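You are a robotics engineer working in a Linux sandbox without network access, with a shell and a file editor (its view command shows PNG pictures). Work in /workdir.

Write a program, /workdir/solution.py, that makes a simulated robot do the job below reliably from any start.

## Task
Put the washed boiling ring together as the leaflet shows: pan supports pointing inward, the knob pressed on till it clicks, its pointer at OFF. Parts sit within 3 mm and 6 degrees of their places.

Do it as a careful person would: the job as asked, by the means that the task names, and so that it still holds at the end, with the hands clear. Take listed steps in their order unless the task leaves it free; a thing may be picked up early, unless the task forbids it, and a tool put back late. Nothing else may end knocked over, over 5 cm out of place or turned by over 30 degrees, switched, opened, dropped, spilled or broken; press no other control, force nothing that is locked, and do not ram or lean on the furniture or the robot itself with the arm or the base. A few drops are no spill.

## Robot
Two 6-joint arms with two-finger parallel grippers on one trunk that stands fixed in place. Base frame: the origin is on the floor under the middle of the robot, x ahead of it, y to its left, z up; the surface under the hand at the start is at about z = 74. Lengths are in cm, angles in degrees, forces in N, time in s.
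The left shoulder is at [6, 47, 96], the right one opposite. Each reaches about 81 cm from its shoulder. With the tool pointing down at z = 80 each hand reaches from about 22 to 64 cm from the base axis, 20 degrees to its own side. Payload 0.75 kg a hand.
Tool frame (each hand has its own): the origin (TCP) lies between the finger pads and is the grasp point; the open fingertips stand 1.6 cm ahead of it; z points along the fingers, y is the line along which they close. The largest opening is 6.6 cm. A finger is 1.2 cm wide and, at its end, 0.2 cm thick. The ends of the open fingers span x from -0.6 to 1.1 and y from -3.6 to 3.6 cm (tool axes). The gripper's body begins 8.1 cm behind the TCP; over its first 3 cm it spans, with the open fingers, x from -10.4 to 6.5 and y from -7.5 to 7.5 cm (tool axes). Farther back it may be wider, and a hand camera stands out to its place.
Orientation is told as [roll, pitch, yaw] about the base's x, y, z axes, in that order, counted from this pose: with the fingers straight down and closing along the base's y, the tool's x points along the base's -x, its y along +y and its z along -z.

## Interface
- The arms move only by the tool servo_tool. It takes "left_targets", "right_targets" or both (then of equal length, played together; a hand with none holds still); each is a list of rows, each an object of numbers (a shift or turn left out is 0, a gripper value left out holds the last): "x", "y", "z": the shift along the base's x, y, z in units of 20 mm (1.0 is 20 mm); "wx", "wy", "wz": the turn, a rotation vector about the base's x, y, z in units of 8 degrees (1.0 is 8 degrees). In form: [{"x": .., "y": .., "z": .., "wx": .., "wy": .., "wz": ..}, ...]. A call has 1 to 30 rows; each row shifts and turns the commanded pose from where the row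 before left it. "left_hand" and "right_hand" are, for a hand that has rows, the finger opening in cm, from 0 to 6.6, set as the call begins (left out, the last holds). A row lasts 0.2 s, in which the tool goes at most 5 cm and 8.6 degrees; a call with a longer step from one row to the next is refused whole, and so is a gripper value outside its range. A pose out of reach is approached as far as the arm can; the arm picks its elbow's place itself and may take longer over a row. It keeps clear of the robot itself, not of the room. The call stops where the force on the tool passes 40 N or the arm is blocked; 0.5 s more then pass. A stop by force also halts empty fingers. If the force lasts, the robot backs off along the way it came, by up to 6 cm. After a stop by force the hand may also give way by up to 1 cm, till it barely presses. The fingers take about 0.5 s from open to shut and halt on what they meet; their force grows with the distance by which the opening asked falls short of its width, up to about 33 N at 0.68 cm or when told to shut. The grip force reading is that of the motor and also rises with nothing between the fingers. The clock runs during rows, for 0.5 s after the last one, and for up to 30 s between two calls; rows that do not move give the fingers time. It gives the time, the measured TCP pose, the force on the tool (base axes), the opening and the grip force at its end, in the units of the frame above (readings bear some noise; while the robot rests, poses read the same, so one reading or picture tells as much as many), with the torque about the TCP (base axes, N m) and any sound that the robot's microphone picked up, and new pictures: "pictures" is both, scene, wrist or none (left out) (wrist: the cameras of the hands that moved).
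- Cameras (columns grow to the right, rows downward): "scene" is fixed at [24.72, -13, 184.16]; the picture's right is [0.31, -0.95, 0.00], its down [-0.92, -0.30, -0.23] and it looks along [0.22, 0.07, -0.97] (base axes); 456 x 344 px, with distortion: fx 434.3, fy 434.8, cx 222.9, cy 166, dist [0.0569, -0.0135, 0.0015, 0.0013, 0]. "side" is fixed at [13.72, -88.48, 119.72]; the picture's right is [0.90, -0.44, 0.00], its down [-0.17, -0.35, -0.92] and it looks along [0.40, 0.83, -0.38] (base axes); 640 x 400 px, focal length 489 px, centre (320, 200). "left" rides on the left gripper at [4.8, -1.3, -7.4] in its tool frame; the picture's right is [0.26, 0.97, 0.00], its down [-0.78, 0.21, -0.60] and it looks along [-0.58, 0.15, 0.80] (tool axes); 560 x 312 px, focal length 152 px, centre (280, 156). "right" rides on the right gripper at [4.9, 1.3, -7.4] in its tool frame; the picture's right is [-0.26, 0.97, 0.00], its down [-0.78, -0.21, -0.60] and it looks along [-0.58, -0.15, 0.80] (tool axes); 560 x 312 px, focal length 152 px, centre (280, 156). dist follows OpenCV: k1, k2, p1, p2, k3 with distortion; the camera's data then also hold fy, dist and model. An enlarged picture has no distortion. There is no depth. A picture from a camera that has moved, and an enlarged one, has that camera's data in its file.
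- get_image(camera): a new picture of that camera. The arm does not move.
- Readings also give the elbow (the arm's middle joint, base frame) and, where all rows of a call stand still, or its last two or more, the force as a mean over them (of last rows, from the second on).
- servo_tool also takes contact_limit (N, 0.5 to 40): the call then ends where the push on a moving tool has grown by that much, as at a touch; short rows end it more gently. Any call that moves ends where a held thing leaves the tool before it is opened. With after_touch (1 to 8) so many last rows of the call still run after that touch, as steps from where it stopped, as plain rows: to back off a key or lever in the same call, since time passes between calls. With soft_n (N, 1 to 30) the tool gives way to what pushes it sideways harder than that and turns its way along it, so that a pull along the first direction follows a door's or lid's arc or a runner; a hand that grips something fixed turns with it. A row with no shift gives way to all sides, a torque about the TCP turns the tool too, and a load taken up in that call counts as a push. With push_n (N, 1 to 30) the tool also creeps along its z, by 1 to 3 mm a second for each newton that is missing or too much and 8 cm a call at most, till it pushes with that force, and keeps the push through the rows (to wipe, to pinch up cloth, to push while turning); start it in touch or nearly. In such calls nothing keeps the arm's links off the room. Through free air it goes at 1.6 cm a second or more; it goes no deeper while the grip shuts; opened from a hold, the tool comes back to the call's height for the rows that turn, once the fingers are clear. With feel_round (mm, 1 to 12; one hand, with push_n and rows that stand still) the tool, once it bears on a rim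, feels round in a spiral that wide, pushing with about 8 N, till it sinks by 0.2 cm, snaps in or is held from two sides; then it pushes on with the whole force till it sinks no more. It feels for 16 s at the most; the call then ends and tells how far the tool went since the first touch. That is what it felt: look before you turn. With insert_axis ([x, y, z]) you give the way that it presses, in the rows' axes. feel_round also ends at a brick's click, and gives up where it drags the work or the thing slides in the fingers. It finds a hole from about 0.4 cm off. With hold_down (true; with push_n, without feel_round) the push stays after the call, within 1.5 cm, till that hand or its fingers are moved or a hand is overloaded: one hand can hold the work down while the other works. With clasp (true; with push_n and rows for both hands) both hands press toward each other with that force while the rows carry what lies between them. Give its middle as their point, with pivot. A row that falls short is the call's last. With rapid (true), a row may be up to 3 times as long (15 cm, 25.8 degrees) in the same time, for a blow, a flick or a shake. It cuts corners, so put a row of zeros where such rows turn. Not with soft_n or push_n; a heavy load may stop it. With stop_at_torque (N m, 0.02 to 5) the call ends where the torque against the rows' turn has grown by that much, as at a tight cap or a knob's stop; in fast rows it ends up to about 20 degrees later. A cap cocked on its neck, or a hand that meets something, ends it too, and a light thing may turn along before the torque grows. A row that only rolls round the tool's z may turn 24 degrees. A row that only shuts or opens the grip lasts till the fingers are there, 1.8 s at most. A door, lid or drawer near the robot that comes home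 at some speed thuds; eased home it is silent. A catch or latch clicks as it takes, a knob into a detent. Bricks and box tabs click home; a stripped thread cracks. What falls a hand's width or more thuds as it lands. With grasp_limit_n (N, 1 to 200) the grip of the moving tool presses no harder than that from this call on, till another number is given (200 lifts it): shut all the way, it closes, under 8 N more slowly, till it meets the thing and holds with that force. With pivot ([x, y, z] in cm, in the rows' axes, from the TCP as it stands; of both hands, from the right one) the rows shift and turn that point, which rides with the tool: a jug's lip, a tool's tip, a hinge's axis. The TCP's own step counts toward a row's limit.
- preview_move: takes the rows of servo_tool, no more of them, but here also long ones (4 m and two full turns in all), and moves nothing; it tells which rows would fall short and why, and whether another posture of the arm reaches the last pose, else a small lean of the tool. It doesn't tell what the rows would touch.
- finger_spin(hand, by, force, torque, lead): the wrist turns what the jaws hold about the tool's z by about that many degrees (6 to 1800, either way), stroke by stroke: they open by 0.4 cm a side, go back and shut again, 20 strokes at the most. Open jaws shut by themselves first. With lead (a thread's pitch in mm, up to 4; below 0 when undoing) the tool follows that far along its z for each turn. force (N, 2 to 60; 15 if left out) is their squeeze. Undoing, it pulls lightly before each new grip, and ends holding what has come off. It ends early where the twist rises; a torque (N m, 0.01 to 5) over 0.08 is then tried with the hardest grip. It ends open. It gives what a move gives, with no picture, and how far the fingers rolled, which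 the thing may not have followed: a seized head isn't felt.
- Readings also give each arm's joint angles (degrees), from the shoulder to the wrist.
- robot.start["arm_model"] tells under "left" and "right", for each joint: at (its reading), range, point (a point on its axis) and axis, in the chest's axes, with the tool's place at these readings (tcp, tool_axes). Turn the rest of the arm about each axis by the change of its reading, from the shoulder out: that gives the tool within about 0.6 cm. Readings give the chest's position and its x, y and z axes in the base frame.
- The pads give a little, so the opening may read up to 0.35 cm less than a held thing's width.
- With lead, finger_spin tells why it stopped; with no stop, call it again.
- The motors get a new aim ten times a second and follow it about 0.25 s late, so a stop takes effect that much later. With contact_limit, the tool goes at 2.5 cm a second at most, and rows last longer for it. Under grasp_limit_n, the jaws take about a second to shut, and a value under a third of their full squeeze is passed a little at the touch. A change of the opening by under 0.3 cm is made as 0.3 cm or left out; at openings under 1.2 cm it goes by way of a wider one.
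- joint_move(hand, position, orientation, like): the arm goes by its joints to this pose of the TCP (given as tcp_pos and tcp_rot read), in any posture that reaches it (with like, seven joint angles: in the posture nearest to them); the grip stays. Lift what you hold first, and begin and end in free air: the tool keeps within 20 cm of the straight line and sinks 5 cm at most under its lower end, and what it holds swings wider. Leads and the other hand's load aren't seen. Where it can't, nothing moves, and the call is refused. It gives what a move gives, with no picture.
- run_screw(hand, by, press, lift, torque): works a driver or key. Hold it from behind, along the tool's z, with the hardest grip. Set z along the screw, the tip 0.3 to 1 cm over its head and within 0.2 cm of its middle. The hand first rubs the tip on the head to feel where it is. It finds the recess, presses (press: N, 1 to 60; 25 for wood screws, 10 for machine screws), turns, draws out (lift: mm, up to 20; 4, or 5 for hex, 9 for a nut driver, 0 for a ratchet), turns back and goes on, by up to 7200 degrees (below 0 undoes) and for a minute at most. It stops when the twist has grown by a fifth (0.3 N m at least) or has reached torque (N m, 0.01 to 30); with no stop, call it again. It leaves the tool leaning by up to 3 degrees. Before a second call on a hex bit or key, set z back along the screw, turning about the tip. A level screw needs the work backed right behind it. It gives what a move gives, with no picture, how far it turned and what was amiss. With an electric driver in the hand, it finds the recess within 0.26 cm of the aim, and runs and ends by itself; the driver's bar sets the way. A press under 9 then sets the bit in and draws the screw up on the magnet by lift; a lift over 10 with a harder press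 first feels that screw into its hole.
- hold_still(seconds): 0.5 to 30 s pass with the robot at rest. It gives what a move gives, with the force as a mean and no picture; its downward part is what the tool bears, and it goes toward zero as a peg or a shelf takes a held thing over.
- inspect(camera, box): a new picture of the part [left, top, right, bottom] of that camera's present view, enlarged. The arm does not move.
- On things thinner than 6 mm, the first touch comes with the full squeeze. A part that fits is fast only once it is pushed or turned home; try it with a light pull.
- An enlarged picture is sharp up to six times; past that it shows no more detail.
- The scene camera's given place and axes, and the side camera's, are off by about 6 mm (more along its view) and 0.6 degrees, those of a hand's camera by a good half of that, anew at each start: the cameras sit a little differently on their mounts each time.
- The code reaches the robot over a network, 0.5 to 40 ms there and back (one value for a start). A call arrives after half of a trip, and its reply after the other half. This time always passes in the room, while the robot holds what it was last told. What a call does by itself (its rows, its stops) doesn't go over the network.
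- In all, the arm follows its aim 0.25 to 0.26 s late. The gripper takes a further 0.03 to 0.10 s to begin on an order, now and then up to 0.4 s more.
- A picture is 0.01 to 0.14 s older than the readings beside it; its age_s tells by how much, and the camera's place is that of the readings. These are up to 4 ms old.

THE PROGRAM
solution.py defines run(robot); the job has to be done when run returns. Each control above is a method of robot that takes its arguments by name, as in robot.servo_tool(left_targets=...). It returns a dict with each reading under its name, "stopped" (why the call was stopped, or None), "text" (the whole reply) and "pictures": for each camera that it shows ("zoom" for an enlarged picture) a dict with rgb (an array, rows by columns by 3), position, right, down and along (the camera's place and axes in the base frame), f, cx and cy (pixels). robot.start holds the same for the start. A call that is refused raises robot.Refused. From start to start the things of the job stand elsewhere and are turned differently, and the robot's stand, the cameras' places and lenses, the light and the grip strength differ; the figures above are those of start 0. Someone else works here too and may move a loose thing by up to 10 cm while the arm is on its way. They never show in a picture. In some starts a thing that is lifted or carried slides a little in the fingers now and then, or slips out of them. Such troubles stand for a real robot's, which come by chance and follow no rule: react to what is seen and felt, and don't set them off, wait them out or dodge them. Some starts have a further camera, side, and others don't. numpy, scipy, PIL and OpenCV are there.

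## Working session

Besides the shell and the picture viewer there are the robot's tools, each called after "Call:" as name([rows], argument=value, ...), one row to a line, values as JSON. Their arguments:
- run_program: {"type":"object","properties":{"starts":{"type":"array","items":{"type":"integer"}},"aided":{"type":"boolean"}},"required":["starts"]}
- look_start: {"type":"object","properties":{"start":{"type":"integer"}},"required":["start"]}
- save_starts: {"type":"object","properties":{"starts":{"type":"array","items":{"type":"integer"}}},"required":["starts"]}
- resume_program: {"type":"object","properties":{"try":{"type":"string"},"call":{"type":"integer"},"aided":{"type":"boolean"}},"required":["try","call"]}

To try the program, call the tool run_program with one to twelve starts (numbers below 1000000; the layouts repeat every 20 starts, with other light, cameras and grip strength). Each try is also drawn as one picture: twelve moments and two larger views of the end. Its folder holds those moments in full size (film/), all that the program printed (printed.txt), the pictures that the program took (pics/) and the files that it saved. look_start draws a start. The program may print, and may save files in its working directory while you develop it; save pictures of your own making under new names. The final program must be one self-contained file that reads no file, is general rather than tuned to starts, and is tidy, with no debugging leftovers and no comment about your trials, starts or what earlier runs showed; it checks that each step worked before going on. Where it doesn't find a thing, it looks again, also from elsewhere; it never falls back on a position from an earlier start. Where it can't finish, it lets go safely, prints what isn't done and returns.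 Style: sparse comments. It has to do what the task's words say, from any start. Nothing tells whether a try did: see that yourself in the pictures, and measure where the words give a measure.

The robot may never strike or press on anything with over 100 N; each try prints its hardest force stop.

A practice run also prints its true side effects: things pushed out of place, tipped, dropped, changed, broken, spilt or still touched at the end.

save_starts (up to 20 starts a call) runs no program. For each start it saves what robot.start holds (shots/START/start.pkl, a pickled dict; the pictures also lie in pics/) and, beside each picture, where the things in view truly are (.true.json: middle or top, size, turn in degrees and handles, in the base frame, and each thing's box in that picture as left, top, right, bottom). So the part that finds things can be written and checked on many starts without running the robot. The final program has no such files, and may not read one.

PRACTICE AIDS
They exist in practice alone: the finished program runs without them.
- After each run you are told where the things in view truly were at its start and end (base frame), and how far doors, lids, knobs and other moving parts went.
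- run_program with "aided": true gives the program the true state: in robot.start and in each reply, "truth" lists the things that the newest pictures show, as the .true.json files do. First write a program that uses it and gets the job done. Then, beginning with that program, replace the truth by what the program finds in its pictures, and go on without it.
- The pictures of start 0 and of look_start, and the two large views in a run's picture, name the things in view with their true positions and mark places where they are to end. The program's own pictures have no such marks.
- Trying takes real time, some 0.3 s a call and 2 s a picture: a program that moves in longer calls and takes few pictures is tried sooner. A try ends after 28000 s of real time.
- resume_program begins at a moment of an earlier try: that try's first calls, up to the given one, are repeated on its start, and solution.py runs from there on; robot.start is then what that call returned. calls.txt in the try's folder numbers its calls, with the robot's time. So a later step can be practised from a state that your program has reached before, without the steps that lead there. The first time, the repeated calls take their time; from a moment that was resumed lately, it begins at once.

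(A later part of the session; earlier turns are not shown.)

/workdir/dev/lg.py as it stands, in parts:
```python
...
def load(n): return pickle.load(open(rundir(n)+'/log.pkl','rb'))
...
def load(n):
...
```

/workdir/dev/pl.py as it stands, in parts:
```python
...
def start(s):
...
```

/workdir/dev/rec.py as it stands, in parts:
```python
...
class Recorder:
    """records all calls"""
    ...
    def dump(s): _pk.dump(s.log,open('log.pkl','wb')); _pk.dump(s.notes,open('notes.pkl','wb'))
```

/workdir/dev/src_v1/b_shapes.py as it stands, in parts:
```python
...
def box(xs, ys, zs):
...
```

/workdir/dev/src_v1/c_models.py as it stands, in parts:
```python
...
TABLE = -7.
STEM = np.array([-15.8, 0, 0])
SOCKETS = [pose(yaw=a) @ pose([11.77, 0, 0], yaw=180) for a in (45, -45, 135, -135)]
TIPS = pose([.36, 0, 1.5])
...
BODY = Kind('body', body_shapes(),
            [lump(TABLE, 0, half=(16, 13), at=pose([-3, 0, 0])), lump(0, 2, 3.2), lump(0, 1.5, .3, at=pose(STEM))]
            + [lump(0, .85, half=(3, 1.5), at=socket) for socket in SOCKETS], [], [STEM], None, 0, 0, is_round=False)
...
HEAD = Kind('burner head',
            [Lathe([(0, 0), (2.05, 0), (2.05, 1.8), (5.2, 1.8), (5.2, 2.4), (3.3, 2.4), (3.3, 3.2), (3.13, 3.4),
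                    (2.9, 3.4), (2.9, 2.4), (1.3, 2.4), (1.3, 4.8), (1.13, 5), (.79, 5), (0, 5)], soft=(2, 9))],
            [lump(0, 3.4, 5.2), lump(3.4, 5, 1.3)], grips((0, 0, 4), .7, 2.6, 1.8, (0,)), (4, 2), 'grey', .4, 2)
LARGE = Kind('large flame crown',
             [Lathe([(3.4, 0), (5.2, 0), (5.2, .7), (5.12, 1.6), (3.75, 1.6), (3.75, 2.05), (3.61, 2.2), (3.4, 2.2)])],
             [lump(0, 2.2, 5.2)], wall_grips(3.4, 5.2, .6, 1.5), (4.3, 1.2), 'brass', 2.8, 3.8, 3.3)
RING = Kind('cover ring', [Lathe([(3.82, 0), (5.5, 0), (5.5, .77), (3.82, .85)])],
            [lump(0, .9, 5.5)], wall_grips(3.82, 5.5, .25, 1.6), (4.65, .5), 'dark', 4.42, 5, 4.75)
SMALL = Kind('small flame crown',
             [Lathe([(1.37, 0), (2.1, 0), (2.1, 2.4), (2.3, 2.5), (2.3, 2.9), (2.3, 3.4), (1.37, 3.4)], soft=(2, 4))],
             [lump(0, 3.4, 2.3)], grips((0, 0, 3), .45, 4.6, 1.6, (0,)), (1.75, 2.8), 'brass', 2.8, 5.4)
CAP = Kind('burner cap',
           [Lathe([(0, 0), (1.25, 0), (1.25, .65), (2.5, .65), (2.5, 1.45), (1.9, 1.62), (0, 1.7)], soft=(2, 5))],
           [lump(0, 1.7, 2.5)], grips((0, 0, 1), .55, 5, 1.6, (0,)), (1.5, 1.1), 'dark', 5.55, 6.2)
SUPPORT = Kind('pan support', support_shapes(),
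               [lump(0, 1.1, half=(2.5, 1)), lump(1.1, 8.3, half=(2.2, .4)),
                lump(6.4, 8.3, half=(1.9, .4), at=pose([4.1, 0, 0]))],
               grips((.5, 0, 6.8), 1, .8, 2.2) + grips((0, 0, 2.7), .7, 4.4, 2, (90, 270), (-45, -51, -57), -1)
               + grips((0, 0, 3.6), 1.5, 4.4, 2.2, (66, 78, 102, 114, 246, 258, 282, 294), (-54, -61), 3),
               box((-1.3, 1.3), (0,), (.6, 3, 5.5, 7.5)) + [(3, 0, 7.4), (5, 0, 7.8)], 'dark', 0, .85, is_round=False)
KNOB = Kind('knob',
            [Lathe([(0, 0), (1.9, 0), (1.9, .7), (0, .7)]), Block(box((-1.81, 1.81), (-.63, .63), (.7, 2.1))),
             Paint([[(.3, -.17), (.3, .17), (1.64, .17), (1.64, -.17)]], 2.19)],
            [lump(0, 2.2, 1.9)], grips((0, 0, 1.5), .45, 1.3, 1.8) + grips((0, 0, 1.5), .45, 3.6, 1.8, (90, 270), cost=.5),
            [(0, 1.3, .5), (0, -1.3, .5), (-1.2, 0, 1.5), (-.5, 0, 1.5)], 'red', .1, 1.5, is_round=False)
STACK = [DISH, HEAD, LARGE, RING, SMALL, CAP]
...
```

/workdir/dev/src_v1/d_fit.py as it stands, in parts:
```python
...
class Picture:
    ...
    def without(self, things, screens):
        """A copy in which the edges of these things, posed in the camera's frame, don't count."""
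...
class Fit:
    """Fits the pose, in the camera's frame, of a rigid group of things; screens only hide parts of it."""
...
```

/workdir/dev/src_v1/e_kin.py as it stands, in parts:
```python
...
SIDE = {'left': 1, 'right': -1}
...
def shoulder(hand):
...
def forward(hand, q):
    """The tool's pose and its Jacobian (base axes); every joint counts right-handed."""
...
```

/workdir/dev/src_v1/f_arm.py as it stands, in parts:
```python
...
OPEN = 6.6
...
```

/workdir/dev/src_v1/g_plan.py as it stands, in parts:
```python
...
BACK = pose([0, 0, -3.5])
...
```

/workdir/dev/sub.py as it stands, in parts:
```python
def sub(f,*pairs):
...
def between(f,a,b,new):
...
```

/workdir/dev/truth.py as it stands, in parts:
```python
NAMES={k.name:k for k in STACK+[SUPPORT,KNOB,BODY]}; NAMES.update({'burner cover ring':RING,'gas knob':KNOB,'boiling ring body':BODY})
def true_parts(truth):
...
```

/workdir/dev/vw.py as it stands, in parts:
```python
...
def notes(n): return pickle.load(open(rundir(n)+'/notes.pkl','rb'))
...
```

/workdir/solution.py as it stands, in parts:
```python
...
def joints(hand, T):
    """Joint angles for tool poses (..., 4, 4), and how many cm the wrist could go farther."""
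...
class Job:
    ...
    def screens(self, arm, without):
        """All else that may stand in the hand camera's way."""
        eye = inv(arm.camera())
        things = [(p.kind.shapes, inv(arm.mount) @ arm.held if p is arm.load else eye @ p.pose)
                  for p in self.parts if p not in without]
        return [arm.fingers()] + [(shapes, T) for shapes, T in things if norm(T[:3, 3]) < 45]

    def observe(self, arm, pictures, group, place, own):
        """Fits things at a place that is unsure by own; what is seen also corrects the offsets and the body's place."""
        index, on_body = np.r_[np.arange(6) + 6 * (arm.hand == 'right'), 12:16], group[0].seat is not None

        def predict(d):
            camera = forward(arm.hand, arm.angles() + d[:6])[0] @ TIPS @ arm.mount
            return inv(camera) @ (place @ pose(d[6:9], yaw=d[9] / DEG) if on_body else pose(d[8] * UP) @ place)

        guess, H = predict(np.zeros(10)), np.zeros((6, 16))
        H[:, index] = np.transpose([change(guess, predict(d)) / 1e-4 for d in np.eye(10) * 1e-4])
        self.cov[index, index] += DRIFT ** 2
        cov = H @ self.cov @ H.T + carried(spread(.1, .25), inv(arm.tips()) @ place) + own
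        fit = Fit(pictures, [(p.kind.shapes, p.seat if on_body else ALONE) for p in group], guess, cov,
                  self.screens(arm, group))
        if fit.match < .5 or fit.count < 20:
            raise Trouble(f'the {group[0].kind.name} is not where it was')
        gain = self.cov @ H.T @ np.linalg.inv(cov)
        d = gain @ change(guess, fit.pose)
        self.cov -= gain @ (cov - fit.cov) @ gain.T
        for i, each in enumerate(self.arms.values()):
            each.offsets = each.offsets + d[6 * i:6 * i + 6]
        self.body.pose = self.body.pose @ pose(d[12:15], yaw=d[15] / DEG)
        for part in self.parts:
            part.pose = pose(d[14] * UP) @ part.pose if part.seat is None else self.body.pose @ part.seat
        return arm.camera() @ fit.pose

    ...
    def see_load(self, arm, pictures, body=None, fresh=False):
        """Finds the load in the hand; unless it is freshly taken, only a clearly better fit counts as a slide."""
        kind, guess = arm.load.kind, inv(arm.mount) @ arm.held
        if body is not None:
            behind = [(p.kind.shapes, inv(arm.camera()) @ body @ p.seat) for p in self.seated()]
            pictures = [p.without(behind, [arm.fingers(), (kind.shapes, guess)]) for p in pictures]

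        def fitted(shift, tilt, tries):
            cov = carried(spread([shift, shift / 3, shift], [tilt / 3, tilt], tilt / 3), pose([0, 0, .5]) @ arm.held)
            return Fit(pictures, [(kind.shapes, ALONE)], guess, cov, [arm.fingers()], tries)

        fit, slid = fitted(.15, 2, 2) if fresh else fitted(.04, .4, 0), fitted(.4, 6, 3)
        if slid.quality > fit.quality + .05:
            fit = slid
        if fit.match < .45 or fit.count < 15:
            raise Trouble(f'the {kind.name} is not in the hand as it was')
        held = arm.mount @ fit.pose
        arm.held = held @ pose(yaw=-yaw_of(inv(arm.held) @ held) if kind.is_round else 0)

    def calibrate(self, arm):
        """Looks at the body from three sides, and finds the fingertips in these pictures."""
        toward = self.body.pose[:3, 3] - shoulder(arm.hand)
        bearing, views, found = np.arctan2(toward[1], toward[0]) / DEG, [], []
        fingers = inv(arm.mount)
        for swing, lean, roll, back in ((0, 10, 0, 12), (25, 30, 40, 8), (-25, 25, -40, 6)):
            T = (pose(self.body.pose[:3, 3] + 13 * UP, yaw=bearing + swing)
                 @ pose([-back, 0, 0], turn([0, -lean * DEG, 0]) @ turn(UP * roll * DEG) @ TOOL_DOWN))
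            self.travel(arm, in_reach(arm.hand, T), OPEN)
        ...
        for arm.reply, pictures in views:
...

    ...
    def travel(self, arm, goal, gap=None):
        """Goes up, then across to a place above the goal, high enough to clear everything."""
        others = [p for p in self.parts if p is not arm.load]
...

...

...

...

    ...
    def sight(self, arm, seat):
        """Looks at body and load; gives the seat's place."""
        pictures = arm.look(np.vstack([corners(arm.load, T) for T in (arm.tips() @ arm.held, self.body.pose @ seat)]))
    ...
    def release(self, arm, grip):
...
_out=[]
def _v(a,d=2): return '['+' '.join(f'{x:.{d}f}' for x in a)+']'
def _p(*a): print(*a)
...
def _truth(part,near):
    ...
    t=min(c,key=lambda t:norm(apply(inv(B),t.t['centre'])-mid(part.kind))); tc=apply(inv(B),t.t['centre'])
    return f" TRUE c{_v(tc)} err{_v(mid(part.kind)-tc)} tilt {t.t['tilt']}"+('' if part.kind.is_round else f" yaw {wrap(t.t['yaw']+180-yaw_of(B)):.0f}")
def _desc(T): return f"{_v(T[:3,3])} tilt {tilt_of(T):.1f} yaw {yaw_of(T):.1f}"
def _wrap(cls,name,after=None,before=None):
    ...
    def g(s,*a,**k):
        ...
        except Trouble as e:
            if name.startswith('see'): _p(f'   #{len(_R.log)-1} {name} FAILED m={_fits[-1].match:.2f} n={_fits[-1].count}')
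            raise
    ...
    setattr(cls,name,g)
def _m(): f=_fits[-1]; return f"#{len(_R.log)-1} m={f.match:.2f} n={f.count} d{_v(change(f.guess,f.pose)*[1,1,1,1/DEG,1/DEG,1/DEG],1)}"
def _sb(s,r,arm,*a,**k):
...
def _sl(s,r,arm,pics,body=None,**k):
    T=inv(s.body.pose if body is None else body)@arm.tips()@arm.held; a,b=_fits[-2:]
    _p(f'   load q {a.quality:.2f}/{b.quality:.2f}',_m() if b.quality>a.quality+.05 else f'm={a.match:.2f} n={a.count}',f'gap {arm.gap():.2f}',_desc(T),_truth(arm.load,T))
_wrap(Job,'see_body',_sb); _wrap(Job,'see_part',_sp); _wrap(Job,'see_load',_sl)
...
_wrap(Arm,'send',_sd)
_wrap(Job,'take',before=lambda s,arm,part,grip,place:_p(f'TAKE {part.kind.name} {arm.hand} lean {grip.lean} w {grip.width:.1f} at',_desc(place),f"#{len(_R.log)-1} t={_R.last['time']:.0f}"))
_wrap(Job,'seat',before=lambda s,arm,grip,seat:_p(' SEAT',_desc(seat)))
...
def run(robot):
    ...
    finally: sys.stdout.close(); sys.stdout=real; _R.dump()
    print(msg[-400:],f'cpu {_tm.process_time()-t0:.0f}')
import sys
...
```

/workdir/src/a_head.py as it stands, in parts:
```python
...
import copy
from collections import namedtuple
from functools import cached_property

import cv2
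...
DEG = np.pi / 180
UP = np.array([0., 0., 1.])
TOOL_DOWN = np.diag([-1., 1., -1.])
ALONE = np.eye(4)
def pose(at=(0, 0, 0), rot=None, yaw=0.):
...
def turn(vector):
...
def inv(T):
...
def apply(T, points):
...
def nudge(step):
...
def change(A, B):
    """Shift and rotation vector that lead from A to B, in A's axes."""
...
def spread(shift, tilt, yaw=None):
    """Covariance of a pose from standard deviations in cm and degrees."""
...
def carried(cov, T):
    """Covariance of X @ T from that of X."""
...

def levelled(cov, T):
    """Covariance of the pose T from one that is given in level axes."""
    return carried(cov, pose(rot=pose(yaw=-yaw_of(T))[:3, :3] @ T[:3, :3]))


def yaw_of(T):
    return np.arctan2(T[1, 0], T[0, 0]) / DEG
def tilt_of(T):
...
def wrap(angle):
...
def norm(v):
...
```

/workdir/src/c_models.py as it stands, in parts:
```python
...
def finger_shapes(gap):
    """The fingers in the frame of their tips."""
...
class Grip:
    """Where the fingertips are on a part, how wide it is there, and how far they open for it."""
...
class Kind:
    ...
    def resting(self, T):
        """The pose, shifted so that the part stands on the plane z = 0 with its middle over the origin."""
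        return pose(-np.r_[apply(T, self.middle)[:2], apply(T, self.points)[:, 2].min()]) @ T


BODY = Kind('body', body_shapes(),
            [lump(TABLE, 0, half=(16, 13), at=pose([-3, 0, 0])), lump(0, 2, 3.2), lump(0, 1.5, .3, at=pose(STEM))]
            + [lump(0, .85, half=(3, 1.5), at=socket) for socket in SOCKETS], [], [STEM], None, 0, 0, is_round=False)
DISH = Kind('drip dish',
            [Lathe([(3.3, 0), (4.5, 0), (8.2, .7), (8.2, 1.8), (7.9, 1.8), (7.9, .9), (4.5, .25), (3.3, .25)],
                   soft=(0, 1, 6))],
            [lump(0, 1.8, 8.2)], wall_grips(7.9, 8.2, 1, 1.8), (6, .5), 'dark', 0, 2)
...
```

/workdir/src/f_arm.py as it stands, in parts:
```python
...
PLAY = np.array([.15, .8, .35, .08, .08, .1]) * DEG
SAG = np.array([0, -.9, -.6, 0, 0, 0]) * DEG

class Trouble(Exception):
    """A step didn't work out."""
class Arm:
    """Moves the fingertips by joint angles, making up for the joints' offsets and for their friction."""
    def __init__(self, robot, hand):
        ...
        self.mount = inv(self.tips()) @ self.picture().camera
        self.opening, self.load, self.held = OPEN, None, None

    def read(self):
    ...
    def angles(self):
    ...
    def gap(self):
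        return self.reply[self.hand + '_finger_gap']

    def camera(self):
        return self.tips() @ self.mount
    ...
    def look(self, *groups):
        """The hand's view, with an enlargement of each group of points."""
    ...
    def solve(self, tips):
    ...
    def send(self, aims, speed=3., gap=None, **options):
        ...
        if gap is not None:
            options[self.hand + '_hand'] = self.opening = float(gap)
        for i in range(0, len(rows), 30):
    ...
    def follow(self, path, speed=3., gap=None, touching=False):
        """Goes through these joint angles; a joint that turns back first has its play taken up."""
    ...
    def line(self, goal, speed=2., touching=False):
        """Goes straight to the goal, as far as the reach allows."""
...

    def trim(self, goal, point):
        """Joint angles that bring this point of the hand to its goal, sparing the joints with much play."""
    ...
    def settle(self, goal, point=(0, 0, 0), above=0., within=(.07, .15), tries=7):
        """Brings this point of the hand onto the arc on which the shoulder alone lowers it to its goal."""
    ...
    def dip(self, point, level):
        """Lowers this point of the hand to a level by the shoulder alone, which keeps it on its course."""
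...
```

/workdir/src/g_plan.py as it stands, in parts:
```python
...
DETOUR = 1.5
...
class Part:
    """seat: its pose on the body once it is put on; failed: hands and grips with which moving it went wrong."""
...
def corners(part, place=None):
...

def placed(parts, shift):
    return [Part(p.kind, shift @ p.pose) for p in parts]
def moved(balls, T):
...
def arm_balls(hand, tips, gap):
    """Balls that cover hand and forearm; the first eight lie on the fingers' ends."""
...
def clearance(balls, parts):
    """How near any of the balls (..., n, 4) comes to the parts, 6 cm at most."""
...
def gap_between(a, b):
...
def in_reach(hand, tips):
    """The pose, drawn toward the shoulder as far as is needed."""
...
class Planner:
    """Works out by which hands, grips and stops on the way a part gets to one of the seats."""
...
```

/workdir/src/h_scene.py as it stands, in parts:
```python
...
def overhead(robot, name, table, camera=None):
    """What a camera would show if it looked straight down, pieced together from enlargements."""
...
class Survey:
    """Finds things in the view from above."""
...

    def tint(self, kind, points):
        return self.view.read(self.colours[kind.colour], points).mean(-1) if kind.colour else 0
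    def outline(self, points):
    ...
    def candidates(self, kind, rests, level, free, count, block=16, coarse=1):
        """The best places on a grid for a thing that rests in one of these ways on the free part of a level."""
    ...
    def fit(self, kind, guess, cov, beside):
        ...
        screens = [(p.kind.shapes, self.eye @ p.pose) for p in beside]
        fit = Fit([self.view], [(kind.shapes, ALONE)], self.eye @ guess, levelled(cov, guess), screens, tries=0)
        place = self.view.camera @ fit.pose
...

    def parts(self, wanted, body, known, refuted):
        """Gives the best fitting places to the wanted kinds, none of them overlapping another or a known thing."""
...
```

View /workdir/v/a.png

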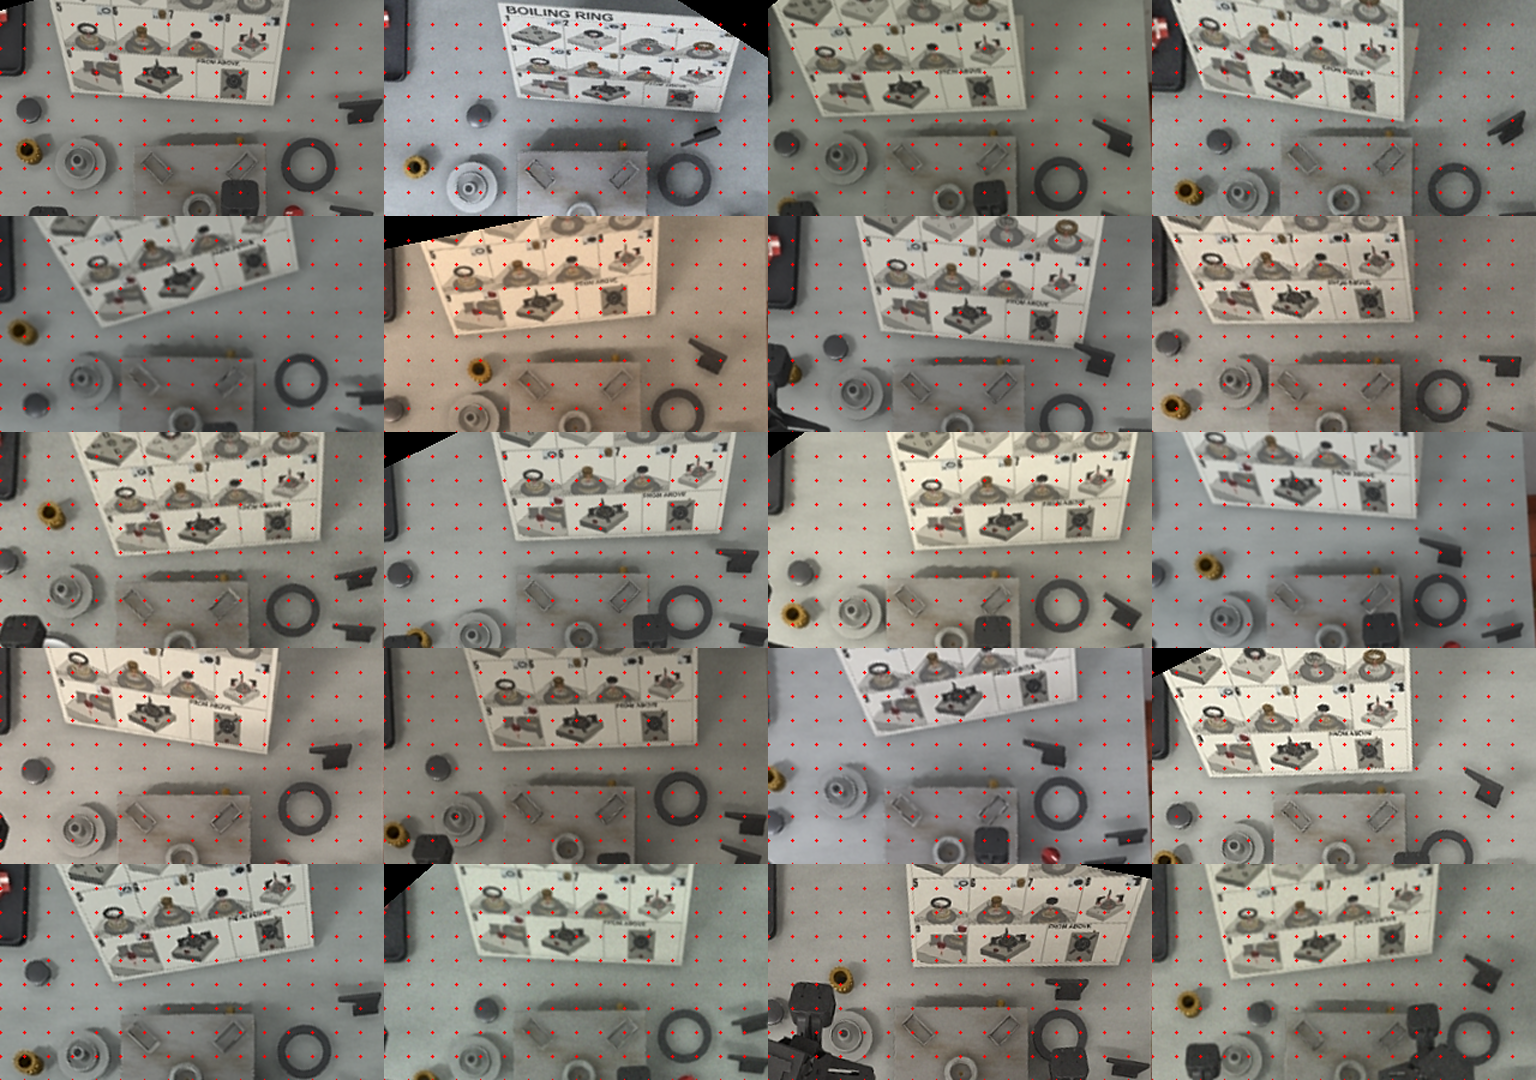

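```bash
cd /workdir; cat > src/i_job.py <<'EOF'


# ---------------------------------------------------------------- the job

ORDER = STACK + [SUPPORT] * 4 + [KNOB]
GUIDES = {LARGE: HEAD, SMALL: HEAD, CAP: SMALL}
TOP = 74.
OFFSET_SPREAD = np.array([1.2, .5, .5, 3, 2, 3]) * DEG
BODY_SPREAD = np.array([1.5, 1.5, .3, DEG])
DRIFT = np.r_[[.05 * DEG] * 6, .02, .02, .005, .05 * DEG]


class Job:
    """Keeps track of the parts, and of how far the arms' readings and the body's place may be off."""

    def __init__(self, robot):
        self.robot = robot
        self.arms = {hand: Arm(robot, hand) for hand in SIDE}
        self.cov = np.diag(np.r_[OFFSET_SPREAD, OFFSET_SPREAD, BODY_SPREAD] ** 2)
        self.body = self.body_in_scene = self.area = None
        self.parts, self.refuted, self.calibrated = [], [], set()

    def table(self):
        return self.body.pose[2, 3] + TABLE if self.body else TOP

    def seated(self):
        return [p for p in self.parts if p.seat is not None]

    def undone(self):
        kinds = list(ORDER)
        for part in self.seated():
            if part is not self.body:
                kinds.remove(part.kind)
        return kinds

    def shift_body(self, place):
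        self.body.pose = place
        for part in self.seated():
            part.pose = place @ part.seat

    # ---- seeing

    def screens(self, arm, without):
        """All else that may stand in the hand camera's way."""
        eye = inv(arm.camera())
        things = [(p.kind.shapes, inv(arm.mount) @ arm.held if p is arm.load else eye @ p.pose)
                  for p in self.parts if p not in without]
        return [arm.fingers()] + [(shapes, T) for shapes, T in things if norm(T[:3, 3]) < 45]

    def observe(self, arm, pictures, group, place, doubts):
        """Fits things whose place has these doubts; what is seen also corrects the offsets and the body's place."""
        index, on_body = np.r_[np.arange(6) + 6 * (arm.hand == 'right'), 12:16], group[0] is self.body

        def predict(d):
            camera = forward(arm.hand, arm.angles() + d[:6])[0] @ TIPS @ arm.mount
            return inv(camera) @ (place @ pose(d[6:9], yaw=d[9] / DEG) if on_body else pose(d[8] * UP) @ place)

        guess, H = predict(np.zeros(10)), np.zeros((6, 16))
        H[:, index] = np.transpose([change(guess, predict(d)) / 1e-4 for d in np.eye(10) * 1e-4])
        self.cov[index, index] += DRIFT ** 2
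        cov = H @ self.cov @ H.T + carried(spread(.1, .25), inv(arm.tips()) @ place)
        fit = best_fit(pictures, [(p.kind.shapes, p.seat if on_body else ALONE) for p in group], guess,
                       [cov + doubt for doubt in doubts], self.screens(arm, group))
        if fit.match < .5 or fit.count < 20:
            raise Trouble(f'the {group[0].kind.name} is not where it was')
        gain = self.cov @ H.T @ fit.prior
        d = gain @ change(guess, fit.pose)
        self.cov -= gain @ (np.linalg.inv(fit.prior) - fit.cov) @ gain.T
        for i, each in enumerate(self.arms.values()):
            each.offsets = each.offsets + d[6 * i:6 * i + 6]
        for part in self.parts[1:]:
            part.pose = pose(d[14] * UP) @ part.pose
        self.shift_body(self.body.pose @ pose(d[12:15], yaw=d[15] / DEG))
        return arm.camera() @ fit.pose

    def see_body(self, arm, pictures):
        return self.observe(arm, pictures, self.seated(), self.body.pose, [0])

    def see_part(self, arm, part, doubt):
        pictures = arm.look(corners(part))
        doubts = [part.kind.doubt(part.pose, cov) for cov in (doubt, spread([1.5, 1.5, .3], 3, 15))]
        part.pose = self.observe(arm, pictures, [part], part.pose, doubts)

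    def apart(self, arm, pictures, body, front):
        """The pictures without the edges of the body and what sits on it, unless the front thing hides them."""
        behind = [(p.kind.shapes, inv(arm.camera()) @ body @ p.seat) for p in self.seated()]
        return [p.without(behind, [arm.fingers(), front]) for p in pictures]

    def see_load(self, arm, pictures, body=None, fresh=False):
        """Finds the load in the hand; unless it is freshly taken, only a clearly better fit counts as a slide."""
        kind, guess = arm.load.kind, inv(arm.mount) @ arm.held
        if body is not None:
            pictures = self.apart(arm, pictures, body, (kind.shapes, guess))
        covs = [carried(spread([shift, shift / 3, shift], [tilt / 3, tilt], tilt / 3), pose([0, 0, .5]) @ arm.held)
                for shift, tilt in ((.15, 2) if fresh else (.04, .4), (.4, 6))]
        fit = best_fit(pictures, [(kind.shapes, ALONE)], guess, covs, [arm.fingers()], 2 * fresh)
        if fit.match < .45 or fit.count < 15:
            raise Trouble(f'the {kind.name} is not in the hand as it was')
        held = arm.mount @ fit.pose
        arm.held = held @ pose(yaw=-yaw_of(inv(arm.held) @ held) if kind.is_round else 0)

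    def sight(self, arm, seat):
        """Looks at body and load; gives the seat's place."""
        pictures = arm.look(np.vstack([corners(arm.load, T) for T in (arm.tips() @ arm.held, self.body.pose @ seat)]))
        body = self.see_body(arm, pictures)
        self.see_load(arm, pictures, body)
        return body @ seat

    def check(self, arm, part, seat):
        """Looks whether a part that was let go at this seat sits in it."""
        kind, part.pose = part.kind, self.body.pose @ seat
        pictures = arm.look(corners(part))
        body = self.see_body(arm, pictures)
        guess = inv(arm.camera()) @ body @ seat
        covs = [kind.doubt(seat, cov) for cov in (spread(.12, 1, 2), spread([.6, .6, .6], 6, 8))]
        fit = best_fit(self.apart(arm, pictures, body, (kind.shapes, guess)), [(kind.shapes, ALONE)], guess, covs,
                       self.screens(arm, [part]))
        if fit.match < .45:
            raise Trouble(f'the {kind.name} is not where it was put')
        miss = change(guess, fit.pose)
        part.pose = self.body.pose @ seat @ nudge(miss)
        if norm(miss[:2]) < .27 and abs(miss[2]) < .3 and norm(miss[3:]) < 5 * DEG:
            part.seat = seat @ nudge(miss)

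    def calibrate(self, arm):
        """Looks at the body from three sides, and finds the fingertips in these pictures."""
        toward = self.body.pose[:3, 3] - shoulder(arm.hand)
        bearing, views, found = np.arctan2(toward[1], toward[0]) / DEG, [], []
        fingers = inv(arm.mount)
        for swing, lean, roll, back in ((0, 10, 0, 12), (25, 30, 40, 8), (-25, 25, -40, 6)):
            T = (pose(self.body.pose[:3, 3] + 13 * UP, yaw=bearing + swing)
                 @ pose([-back, 0, 0], turn([0, -lean * DEG, 0]) @ turn(UP * roll * DEG) @ TOOL_DOWN))
            self.travel(arm, in_reach(arm.hand, T), OPEN)
            pictures = arm.look(apply(arm.tips(), box((-1, 1), (-4, 4), (-3, 0))))
            views.append((arm.reply, pictures))
            found.append(change(fingers, Fit(pictures, [(finger_shapes(OPEN), ALONE)], fingers,
                                             carried(spread([.25, .25, .45], .3), fingers)).pose))
        arm.mount = inv(fingers @ nudge(np.median(found, 0)))
        try:
            for arm.reply, pictures in views:
                self.see_body(arm, pictures)
        finally:
            arm.reply = views[-1][0]
        self.calibrated.add(arm)
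        self.park(arm)

    def views(self):
        """Views from above: by the fixed camera, then by the hands' cameras."""
        for arm in self.arms.values():
            self.park(arm)
        yield Survey(overhead(self.robot, 'scene', TOP)), True
        for hand, arm in self.arms.items():
            for x, y in ((34, 26), (46, 34), (36, 0)):
                self.travel(arm, in_reach(hand, pose([x, y * SIDE[hand], self.table() + 24], TOOL_DOWN)), OPEN)
                arm.reply = self.robot.hold_still(seconds=.5)
                yield Survey(overhead(self.robot, hand, self.table(), arm.camera())), False
            self.park(arm)

    def find_body(self, survey, fixed):
        """Takes the body's place from a view, and brings the fixed camera's view in line with the hands' cameras."""
        place = survey.body(TOP, self.seated()[1:])
        if place is not None and self.body is None:
            self.body = Part(BODY, pose([*place[:2, 3], TOP - TABLE], yaw=yaw_of(place)))
            self.body.seat, self.parts = ALONE, [self.body]
        if place is not None and fixed:
            shift = ALONE if self.body_in_scene is None else inv(self.body_in_scene) @ place
            if self.body_in_scene is None or norm(shift[:2, 3]) > .8 or abs(yaw_of(shift)) > 2:
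                self.shift_body(self.body.pose @ pose([*shift[:2, 3], 0], yaw=yaw_of(shift)))
                self.cov[12:, 12:] += np.diag(np.array([.5, .5, 0, DEG]) ** 2)
                self.body_in_scene = place
        for arm in self.arms.values():
            if self.body and arm not in self.calibrated:
                self.calibrate(arm)
        if fixed and self.body_in_scene is not None:
            survey.correct(self.body.pose @ inv(self.body_in_scene))

    def survey(self):
        """Finds the body and the loose parts anew."""
        found, former = [], [p for p in self.parts if p.seat is None]
        for survey, fixed in self.views():
            if fixed or self.body is None:
                self.find_body(survey, fixed)
            if self.body:
                wanted = self.undone()
                for part in found:
                    wanted.remove(part.kind)
                found += survey.parts(wanted, self.body.pose, self.seated() + found, former, self.refuted)
                if len(found) == len(self.undone()):
                    break
        if self.body is None:
            raise Trouble('the body of the boiling ring is not to be seen')
        for part in found:
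            part.failed = [hold for p in former if alike(p, part) for hold in p.failed]
        self.parts = self.seated() + found
        if self.area is None:
            self.area = ConvexHull(np.vstack([corners(p)[:, :2] for p in self.parts])).equations

    # ---- moving

    def travel(self, arm, goal, gap=None):
        """Goes up, then across to a place above the goal, high enough to clear everything."""
        others, table = [p for p in self.parts if p is not arm.load], self.table()

        def balls(tips):
            hand = arm_balls(arm.hand, tips, OPEN)
            return np.concatenate([hand, moved(arm.load.kind.balls, tips @ arm.held)], -2) if arm.load else hand

        def lowest(tips):
            return (balls(tips) @ [0, 0, 1, -1]).min() - table

        for level in np.arange(11, 32, 1.5):
            ends = [in_reach(arm.hand, pose(max(0, level - lowest(T)) * UP) @ T) for T in (arm.tips(), goal)]
            a, b = (arm.solve(T) for T in ends)
            path = np.linspace(a, b, int(abs(b - a).max() / DEG / 3) + 2)
            tips = np.array([forward(arm.hand, q)[0] @ TIPS for q in path])
            if clearance(balls(tips), others).min() > 2.5 and lowest(tips) > 10:
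                break
        if norm(change(arm.tips(), ends[0])) > .3:
            arm.line(ends[0])
        arm.follow(path[1:], 2. if arm.load else 4., gap)

    def park(self, arm):
        goal = pose([20, 50 * SIDE[arm.hand], 106], TOOL_DOWN)
        if norm(change(arm.tips(), goal)) > 6:
            self.travel(arm, goal)

    def take(self, arm, part, move):
        """Picks the part up; false if it lies too far from where the move was planned for."""
        grip, planned = move.grip, Part(part.kind, part.pose)
        askew = not part.kind.is_round and not np.allclose(move.turn, ALONE)
        arm.spread = OPEN if askew else grip.gap

        def goal():
            return part.pose @ move.turn @ grip.tips

        self.travel(arm, goal() @ BACK, arm.spread)
        try:
            self.see_part(arm, part, spread([.7, .7, .15], .5, 5))
            if alike(planned, part, 1.5, 8):
                arm.line(goal() @ BACK)
                self.see_part(arm, part, spread([.25, .25, .2], .8, 2))
        except Trouble:
            self.refuted.append(planned)
            raise
        if not alike(planned, part, 1.8, 10):
            return False
        arm.line(goal() @ pose([0, 0, -1.8]), 1.)
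        arm.settle(goal() @ pose([0, 0, -1.8]), within=(.15, .3), tries=3)
        arm.line(pose(.15 * UP) @ goal(), .7)
        arm.settle(goal(), within=(.12, .12), tries=4)
        if norm((arm.tips() - goal())[:3, 3]) > .6:
            raise Trouble(f'the fingers did not get to the {part.kind.name}')
        arm.grip(0)
        if not grip.width - .4 < arm.gap() < grip.width + .3 or arm.empty():
            arm.grip(arm.spread)
            raise Trouble(f'the fingers did not shut on the {part.kind.name}')
        arm.load, arm.source = part, part.pose @ move.turn
        arm.held = inv(arm.tips()) @ arm.source
        arm.held[1, 3] -= apply(arm.held, grip.tips[:3, 3])[1]
        arm.line(pose(3 * UP) @ arm.tips(), .7)
        self.see_load(arm, arm.look(corners(part, arm.tips() @ arm.held)), fresh=True)
        return True

    def put_on(self, arm, seat):
        """Lowers the load into its seat, feeling for the way in where it catches."""
        kind = arm.load.kind
        guide = [p.seat for p in self.seated() if p.kind is GUIDES.get(kind)]
        aim = pose([*guide[0][:2, 3], 0]) @ seat if guide else seat

        def tips(height):
            return goal @ pose((height - kind.seat) * UP) @ inv(arm.held)

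        def offset():
            return (inv(goal) @ arm.tips() @ arm.held)[:3, 3] + kind.seat * UP

        goal = self.body.pose @ aim
        self.travel(arm, tips(kind.entry + 2))
        goal = self.sight(arm, aim)
        for attempt in range(4):
            arm.line(tips(kind.entry + 1.2), 1.5)
            goal = self.sight(arm, aim)
            arm.settle(tips(kind.entry), arm.held[:3, 3], .5, (.1, .25), 4)
            goal = self.sight(arm, aim)
            arm.settle(tips(kind.entry), arm.held[:3, 3], .45, (.05, .28))
            arm.dip(arm.held[:3, 3], goal[2, 3] - kind.seat + max(kind.entry - .8, kind.loose - .15))
            if kind.loose + .1 < offset()[2] < kind.entry - .25:
                arm.line(tips(kind.loose - .2), .4, touching=True)
            goal = self.sight(arm, aim)
            if kind is KNOB:
                clicked = arm.press(28)
                goal = self.sight(arm, aim)
                if clicked:
                    return
            elif offset()[2] > kind.loose + .35 and kind.loose == kind.seat:
                arm.press(8)
                goal = self.sight(arm, aim)
            if kind is not KNOB and offset()[2] < kind.loose + .35 and norm(offset()[:2]) < .12 + .2 * (kind is not RING) + .03 * attempt:
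                return
        raise Trouble(f'the {kind.name} does not go into its seat')

    def lay_down(self, arm, place):
        above = pose(2 * UP) @ place @ inv(arm.held)
        self.travel(arm, above)
        try:
            arm.line(above)
            with suppress(Trouble):
                self.see_load(arm, arm.look(corners(arm.load, arm.tips() @ arm.held)))
            arm.settle(place @ inv(arm.held), arm.held[:3, 3], .7, (.3, .3), 3)
            arm.dip(arm.held[:3, 3], place[2, 3] - .2)
        finally:
            arm.load.pose = place
            arm.release()

    def free_seats(self, kind):
        if kind is SUPPORT:
            return [S for S in SOCKETS if all(norm((p.seat - S)[:3, 3]) > 2 for p in self.seated())]
        return [pose(STEM + kind.seat * UP, yaw=90) if kind is KNOB else pose(kind.seat * UP)]

    def move_one(self, kind):
        """Brings a part of this kind to its seat, or to a stop on the way."""
        lift = pose((kind.loose - kind.seat) * UP)
        seats = [self.body.pose @ S @ lift for S in self.free_seats(kind)]
        planners = [Planner(p, seats, self.parts, self.body.pose, self.area)
                    for p in self.parts if p.kind is kind and p.seat is None]
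        if not planners:
            raise Trouble(f'the {kind.name} is not to be seen')
        move = best_move(planners)
        part, arm, body = move.planner.part, self.arms[move.hand], self.body.pose
        for other in self.arms.values():
            if other is not arm:
                self.park(other)
        try:
            if not self.take(arm, part, move):
                return
            slide = change(move.grip.tips, inv(arm.held))
            if norm(slide[:3]) > .8 or norm(slide[3:]) > 5 * DEG:
                move = best_move([move.planner], (move.hand, Grip(inv(arm.held), move.grip.width, arm.spread)))
            if not move.final:
                return self.lay_down(arm, pose((self.body.pose - body)[2, 3] * UP) @ move.end)
            seat = inv(body) @ move.end @ inv(lift)
            self.put_on(arm, seat)
            arm.release()
            self.check(arm, part, seat)
        finally:
            if part.seat is None and move.final:
                part.failed.append((move.hand, move.grip))

    def recover(self):
        """Puts back what a hand still holds, and draws the hands back."""
        for arm in self.arms.values():
            if arm.load and not arm.empty():
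                self.lay_down(arm, arm.source)
            arm.load = None
            if arm.tips()[2, 3] < self.table() + 20:
                arm.line(arm.tips() @ BACK, .8)

    def assemble(self):
        setbacks, sure = 0, False
        while self.undone() and setbacks < 10:
            before = len(self.undone())
            try:
                if not sure:
                    self.recover()
                    self.survey()
                sure = True
                self.move_one(self.undone()[0])
            except (Trouble, self.robot.Refused) as trouble:
                print(f'Looking again: {trouble}.')
                sure = False
            setbacks = 0 if len(self.undone()) < before else setbacks + 1
        with suppress(Trouble, self.robot.Refused):
            self.recover()
            for arm in self.arms.values():
                self.park(arm)


def run(robot):
    job = Job(robot)
    job.assemble()
    if job.undone():
        print('Not put on:', ', '.join(kind.name for kind in job.undone()))
    else:
        print('The boiling ring is put together.')
EOF
cat > /tmp/e.py <<'EOF'
exec(open('/workdir/dev/sub.py').read())
sub('a_head.py','from collections import namedtuple\n','from collections import namedtuple\nfrom contextlib import suppress\n')
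EOF
cat dev/sub.py
```

```text
def sub(f,*pairs):
    f=f if f[0]=='/' else '/workdir/src/'+f
    s=open(f).read()
    for a,b in zip(pairs[::2],pairs[1::2]):
        assert s.count(a)==1,(f,a,s.count(a)); s=s.replace(a,b)
    open(f,'w').write(s)
def between(f,a,b,new):
    f=f if f[0]=='/' else '/workdir/src/'+f
    s=open(f).read(); i=s.index(a); j=s.index(b,i) if b else len(s)
    open(f,'w').write(s[:i]+new+s[j:])
```

```bash
cd /workdir; cat >> /tmp/e.py <<'EOF'
s=open('/workdir/src/i_job.py').read().replace('arm.spread','arm.wide'); open('/workdir/src/i_job.py','w').write(s)
sub('i_job.py',"""                    break
        if self.body is None:
""","""                    break
        else:
            self.refuted.clear()
        if self.body is None:
""","""                clicked = arm.press(28)
                goal = self.sight(arm, aim)
                if clicked:
""","""                arm.press(28)
                goal = self.sight(arm, aim)
                if offset()[2] < kind.seat + .25:
""")
open('/workdir/src/d_fit.py','a').write('''

def best_fit(pictures, things, guess, covs, screens, tries=3):
    """The fit under the first, narrow covariance, unless one under a wider one is clearly better."""
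    fit, *wider = (Fit(pictures, things, guess, cov, screens, 3 if i else tries) for i, cov in enumerate(covs))
    return next((other for other in wider if other.quality > fit.quality + .05), fit)
''')
sub('a_head.py','''def levelled(cov, T):
    """Covariance of the pose T from one that is given in level axes."""
    return carried(cov, pose(rot=pose(yaw=-yaw_of(T))[:3, :3] @ T[:3, :3]))


''','')
sub('c_models.py','''        return pose(-np.r_[apply(T, self.middle)[:2], apply(T, self.points)[:, 2].min()]) @ T
''','''        return pose(-np.r_[apply(T, self.middle)[:2], apply(T, self.points)[:, 2].min()]) @ T

    def doubt(self, T, cov):
        """Covariance of the pose T from one in level axes; a round part's turn about its own axis is left out."""
        keep = np.r_[np.ones(5), .001 if self.is_round else 1]
        return carried(cov, pose(rot=T[:3, :3])) * np.outer(keep, keep)
''')
sub('f_arm.py','''        self.opening, self.load, self.held = OPEN, None, None
''','''        self.wide, self.load, self.held, self.source = OPEN, None, None, None
''','''options[self.hand + '_hand'] = self.opening = float(gap)''','''options[self.hand + '_hand'] = float(gap)''',
'''    def camera(self):''','''    def empty(self):
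        return self.gap() < .04

    def camera(self):''','''    def trim(self, goal, point):''','''    def release(self):
        """Opens by stages, so that the load settles without being dragged, and draws back."""
        self.send([self.read() + self.bias])
        for gap in (self.gap() + .35, self.gap() + .9, self.wide):
            self.grip(min(gap, self.wide))
        self.load = None
        self.line(pose(.5 * UP) @ self.tips() @ BACK, .8)

    def press(self, force):
        """Feels for the way in and pushes down, then takes the push off again."""
        self.send([self.aim] * 5, push_n=force, feel_round=3, insert_axis=[0, 0, -1])
        at_ease = self.read() + self.bias
        self.aim = joints(self.hand, pose(-(.7 + force / STIFFNESS) * UP) @ forward(self.hand, at_ease)[0])[0]
        self.send([at_ease])

    def trim(self, goal, point):''','''SAG = np''','''STIFFNESS = 16.
SAG = np''')
sub('g_plan.py','''def placed(parts, shift):''','''def alike(a, b, shift=2., angle=30):
    """Whether two parts are of one kind and lie in about the same way."""
    axes = slice(2 * a.kind.is_round, 3)
    return (a.kind is b.kind and norm(apply(a.pose, a.kind.middle) - apply(b.pose, a.kind.middle)) < shift
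            and norm((a.pose - b.pose)[:3, axes].T).max() < angle * DEG)


def placed(parts, shift):''')
open('/workdir/src/g_plan.py','a').write('''

def best_move(planners, hold=None):
    """The cheapest move of any of these parts; stops on the way are weighed only where the direct way is dear."""
    for relay in (False, True):
        move = min((planner.move(relay, hold) for planner in planners), key=lambda m: m.cost)
        if move.cost < (np.inf if relay else DETOUR + .5):
            return move
    raise Trouble(f'no grip brings the {planners[0].kind.name} to its seat')
''')
sub('h_scene.py','''    def tint(self''','''    def correct(self, fix):
        self.view.camera = fix @ self.view.camera
        self.eye = inv(self.view.camera)

    def tint(self''','levelled(cov, guess)','kind.doubt(guess, cov)')
between('h_scene.py','    def parts(self',None,'''    def parts(self, wanted, body, known, former, refuted):
        """Gives the best fitting places to the wanted kinds, none of them overlapping another or a known thing."""
        deck = self.outline(apply(body, box((-18.9, 13), (-13, 13), (0,))))
        free = 1 - np.max([self.floor] + [self.outline(corners(p)) for p in known if p.kind is not BODY], 0)
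        found = []
        for kind in dict.fromkeys(wanted):
            for rest in kind.rests:
                rests = [pose(yaw=a) @ rest for a in range(0, 360, 360 if kind.is_round else 15)]
                for level, mask in ((TABLE, free > deck), (0, free & deck)):
                    usual = rest is kind.rests[0] and level == TABLE
                    for T in self.candidates(kind, rests, body[2, 3] + level, mask, 3 + 4 * usual * wanted.count(kind)):
                        score, place = self.fit(kind, T, spread([.4, .4, .15], .5, 6), known)
                        if all(gap_between(Part(kind, place), other) > -.4 for other in known):
                            found.append((score + .1 * usual, Part(kind, place)))
        for part in former:
            if part.kind in wanted and not any(alike(part, other) for other in known):
                score, place = self.fit(part.kind, part.pose, spread([.3, .3, .15], 1, 3), known)
                found.append((score + .05, Part(part.kind, place)))
        parts = []
        for score, part in sorted(found, key=lambda f: -f[0]):
            if (score > .9 and [p.kind for p in parts].count(part.kind) < wanted.count(part.kind)
                    and all(gap_between(part, other) > -.4 for other in parts)
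                    and not any(alike(part, other) for other in refuted)):
                parts.append(part)
        return parts
''')
EOF
python /tmp/e.py; grep -n "levelled\|opening" src/*.py
cat > dev/dbg.py <<'EOF'

# ---- debugging layer
import sys
def _v(a,d=2): return '['+' '.join(f'{x:.{d}f}' for x in a)+']'
def _p(*a): print(*a,flush=True)
def _n(): return f'#{len(_R.log)-1}'
def _lean(g): return round(np.arccos(np.clip(-g.tips[2,2],-1,1))/DEG*(1 if g.tips[2,0]>0 else -1))
_F=Fit.__init__; _fits=[]
def _fit(s,pictures,things,guess,cov,screens=(),tries=3):
    _F(s,pictures,things,guess,cov,screens,tries); _fits.append(s); del _fits[:-4]
    if pictures[0].size[0]<1000:
        nm=lambda sh:next((k.name for k in list(NAMES.values()) if k.shapes is sh),'fingers')
        s.note=dict(call=len(_R.log)-1,n=len(pictures),things=[(nm(a),b) for a,b in things],screens=[(nm(a),b) for a,b in screens],guess=guess,cov=cov,pose=s.pose,match=s.match,count=s.count,quality=s.quality,gap=_R.last.get(_hand[0]+'_finger_gap'),used=False)
        _R.notes.append(s.note)
Fit.__init__=_fit
_BF=best_fit; _last=[None,'']
def best_fit(pictures,things,guess,covs,screens,tries=3):
    f=_BF(pictures,things,guess,covs,screens,tries); f.note['used']=True; _last[0]=f
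    _last[1]=f"{_n()} m={f.match:.2f} n={f.count} q="+'/'.join(f'{x.quality:.2f}' for x in _fits[-len(covs):])+(' WIDE' if len(covs)>1 and f is _fits[-1] else '')+f" d{_v(change(f.guess,f.pose)*[1,1,1,1/DEG,1/DEG,1/DEG],1)}"
    return f
_hand=['left']
def _truth(part,near):
    tp=true_parts(_R.last.get('truth',[])); c=[t for t in tp if t.kind is part.kind]
    if not c or not _B: return ''
    B=[t for t in tp if t.kind is BODY]; B=B[0].pose if B else _B[0]
    mid=lambda k:apply(near,[1.75*(k is SUPPORT),0,{DISH:.9,HEAD:2.5,LARGE:1.1,RING:.43,SMALL:1.7,CAP:.85,SUPPORT:4.15,KNOB:1.1}[k]])
    t=min(c,key=lambda t:norm(apply(inv(B),t.t['centre'])-mid(part.kind))); tc=apply(inv(B),t.t['centre'])
    return f" TRUE c{_v(tc)} err{_v(mid(part.kind)-tc)} tilt {t.t['tilt']}"+('' if part.kind.is_round else f" yaw {wrap(t.t['yaw']+180-yaw_of(B)):.0f}")
def _desc(T): return f"{_v(T[:3,3])} tilt {tilt_of(T):.1f} yaw {yaw_of(T):.1f}"
def _wrap(cls,name,after=None,before=None):
    f=getattr(cls,name)
    def g(s,*a,**k):
        if before: before(s,*a,**k)
        try: r=f(s,*a,**k)
        except Trouble as e:
            if name.startswith('see') or name=='check': _p(f'   {name} FAILED',_last[1])
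            raise
        if after: after(s,r,*a,**k)
        return r
    setattr(cls,name,g)
def _sb(s,r,arm,*a,**k): _p('   body',_last[1])
def _sp(s,r,arm,part,*a,**k): T=inv(s.body.pose)@part.pose; _p('   part',_last[1],_desc(T),_truth(part,T))
def _sl(s,r,arm,pics,body=None,**k):
    T=inv(s.body.pose if body is None else body)@arm.tips()@arm.held
    _p('   load',_last[1],f'gap {arm.gap():.2f}',_desc(T),_truth(arm.load,T))
def _ck(s,r,arm,part,seat): T=inv(s.body.pose)@part.pose; _p('   CHECK',part.kind.name,'OK' if part.seat is not None else 'BAD',_last[1],_desc(T),_truth(part,T))
_wrap(Job,'see_body',_sb); _wrap(Job,'see_part',_sp); _wrap(Job,'see_load',_sl); _wrap(Job,'check',_ck)
_wrap(Arm,'look',before=lambda s,*a,**k:_hand.__setitem__(0,s.hand))
def _st(s,r,goal,point=(0,0,0),*a,**k): r or _p(f'   settle {r} {_n()}',_v(apply(s.tips(),point)-apply(goal,point)))
_wrap(Arm,'dip',lambda s,r,point,level:_p(f'   dip {_n()} short {apply(s.tips(),point)[2]-level:.2f} F',_v(s.reply[s.hand+'_force'],0)))
_wrap(Arm,'settle',_st)
def _ln(s,r,goal,*a,**k):
    if k.get('touching'): _p(f'   pressed {_n()}',_v((s.tips()-goal)[:3,3]),'F',_v(s.reply[s.hand+'_force'],0))
_wrap(Arm,'line',_ln)
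def _sd(s,r,*a,**k):
    x=[l for l in s.reply['text'].split('\n') if 'sound' in l or 'hear' in l or 'click' in l or 'thud' in l or 'first touch' in l]
    if x: _p('   SAID',_n(),x,'F',_v(s.reply[s.hand+'_force'],0))
_wrap(Arm,'send',_sd)
_wrap(Job,'take',before=lambda s,arm,part,m:_p(f"TAKE {part.kind.name} {arm.hand} lean {_lean(m.grip)} w {m.grip.width:.1f} cost {m.cost:.1f} {'' if m.final else 'RELAY '}"+('SKEW '+_v(change(ALONE,m.turn)[3:]/DEG,0) if not part.kind.is_round and not np.allclose(m.turn,ALONE) else '')+'at',_desc(part.pose),f"{_n()} t={_R.last['time']:.0f}"))
_wrap(Job,'put_on',before=lambda s,arm,seat:_p(' SEAT',_desc(seat),_n()))
_wrap(Job,'lay_down',before=lambda s,arm,place:_p(' LAY',_desc(place),_n()))
_wrap(Job,'calibrate',lambda s,r,arm:_p('CAL',arm.hand,_v(arm.offsets/DEG),_desc(s.body.pose),'true',_desc(_B[0]) if _B else ''))
def _sv(s,r):
    _p('SURVEY',_n(),f"t={_R.last['time']:.0f}",'; '.join(f"{p.kind.name[-7:]} {_v(apply(p.pose,p.kind.middle),1)}"+(f' tilt {tilt_of(p.pose):.0f}' if tilt_of(p.pose)>5 else '') for p in s.parts if p.seat is None))
_wrap(Job,'survey',_sv)
_wrap(Survey,'parts',lambda s,r,wanted,*a:_p(f'  view {_n()} found {len(r)} of {len(wanted)}'))
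def _save(s,*a,**k):
    d=dict(cov=s.cov,body_in_scene=s.body_in_scene,area=s.area,parts=[(p.kind.name,p.pose,p.seat) for p in s.parts],
      arms={h:dict(offsets=a.offsets,bias=a.bias,aim=a.aim,mount=a.mount,wide=a.wide,held=a.held,source=a.source,load=s.parts.index(a.load) if a.load in s.parts else None) for h,a in s.arms.items()})
    _R.notes.append(dict(call=-1,state=_pk.dumps(d),at=len(_R.log)-1))
for _m in ('move_one','recover','put_on'): _wrap(Job,_m,before=_save)
def restore(R,blob):
    d=_pk.loads(blob); s=Job(R); s.cov,s.body_in_scene,s.area=d['cov'],d['body_in_scene'],d['area']
    for n,T,seat in d['parts']: s.parts.append(Part(NAMES[n],T)); s.parts[-1].seat=seat
    s.body=s.parts[0]; s.calibrated=set(s.arms.values())
    for h,a in d['arms'].items():
        s.arms[h].__dict__.update(a); s.arms[h].load=None if a['load'] is None else s.parts[a['load']]
    return s
_run=run
def _main(R): _run(R)
def run(robot):
    global _R,_B
    import traceback
    _R=Recorder(robot); _B=[t.pose for t in true_parts(robot.start.get('truth',[])) if t.kind is BODY]
    real=sys.stdout; sys.stdout=open('dbg.txt','w'); t0=_tm.process_time()
    try: _main(_R)
    except Exception: print(traceback.format_exc())
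    finally: sys.stdout.close(); sys.stdout=real; _R.dump()
    print(''.join(l[:110].rstrip()+'\n' for l in open('dbg.txt') if l.startswith(('Looking','Not put','The boil','Traceback')) or ' BAD ' in l),f'cpu {_tm.process_time()-t0:.0f}')
EOF
cat > dev/k1.py <<'EOF'
ORDER[:]=[KNOB]+ORDER[:-1]
def _main(R):
    j=Job(R); j.survey()
    for i in range(3):
        if j.undone()[0] is KNOB: j.move_one(KNOB)
EOF
dev/mk.sh rec.py truth.py dbg.py k1.py; python -m pyflakes solution.py 2>&1 | head; python -c "exec(open('solution.py').read())"; df -h /workdir | tail -1; du -sh runs
```

```text
python3.13: No module named pyflakes
/dev/vda        252G  2.8G   79G   4% /
1.3G	runs
```

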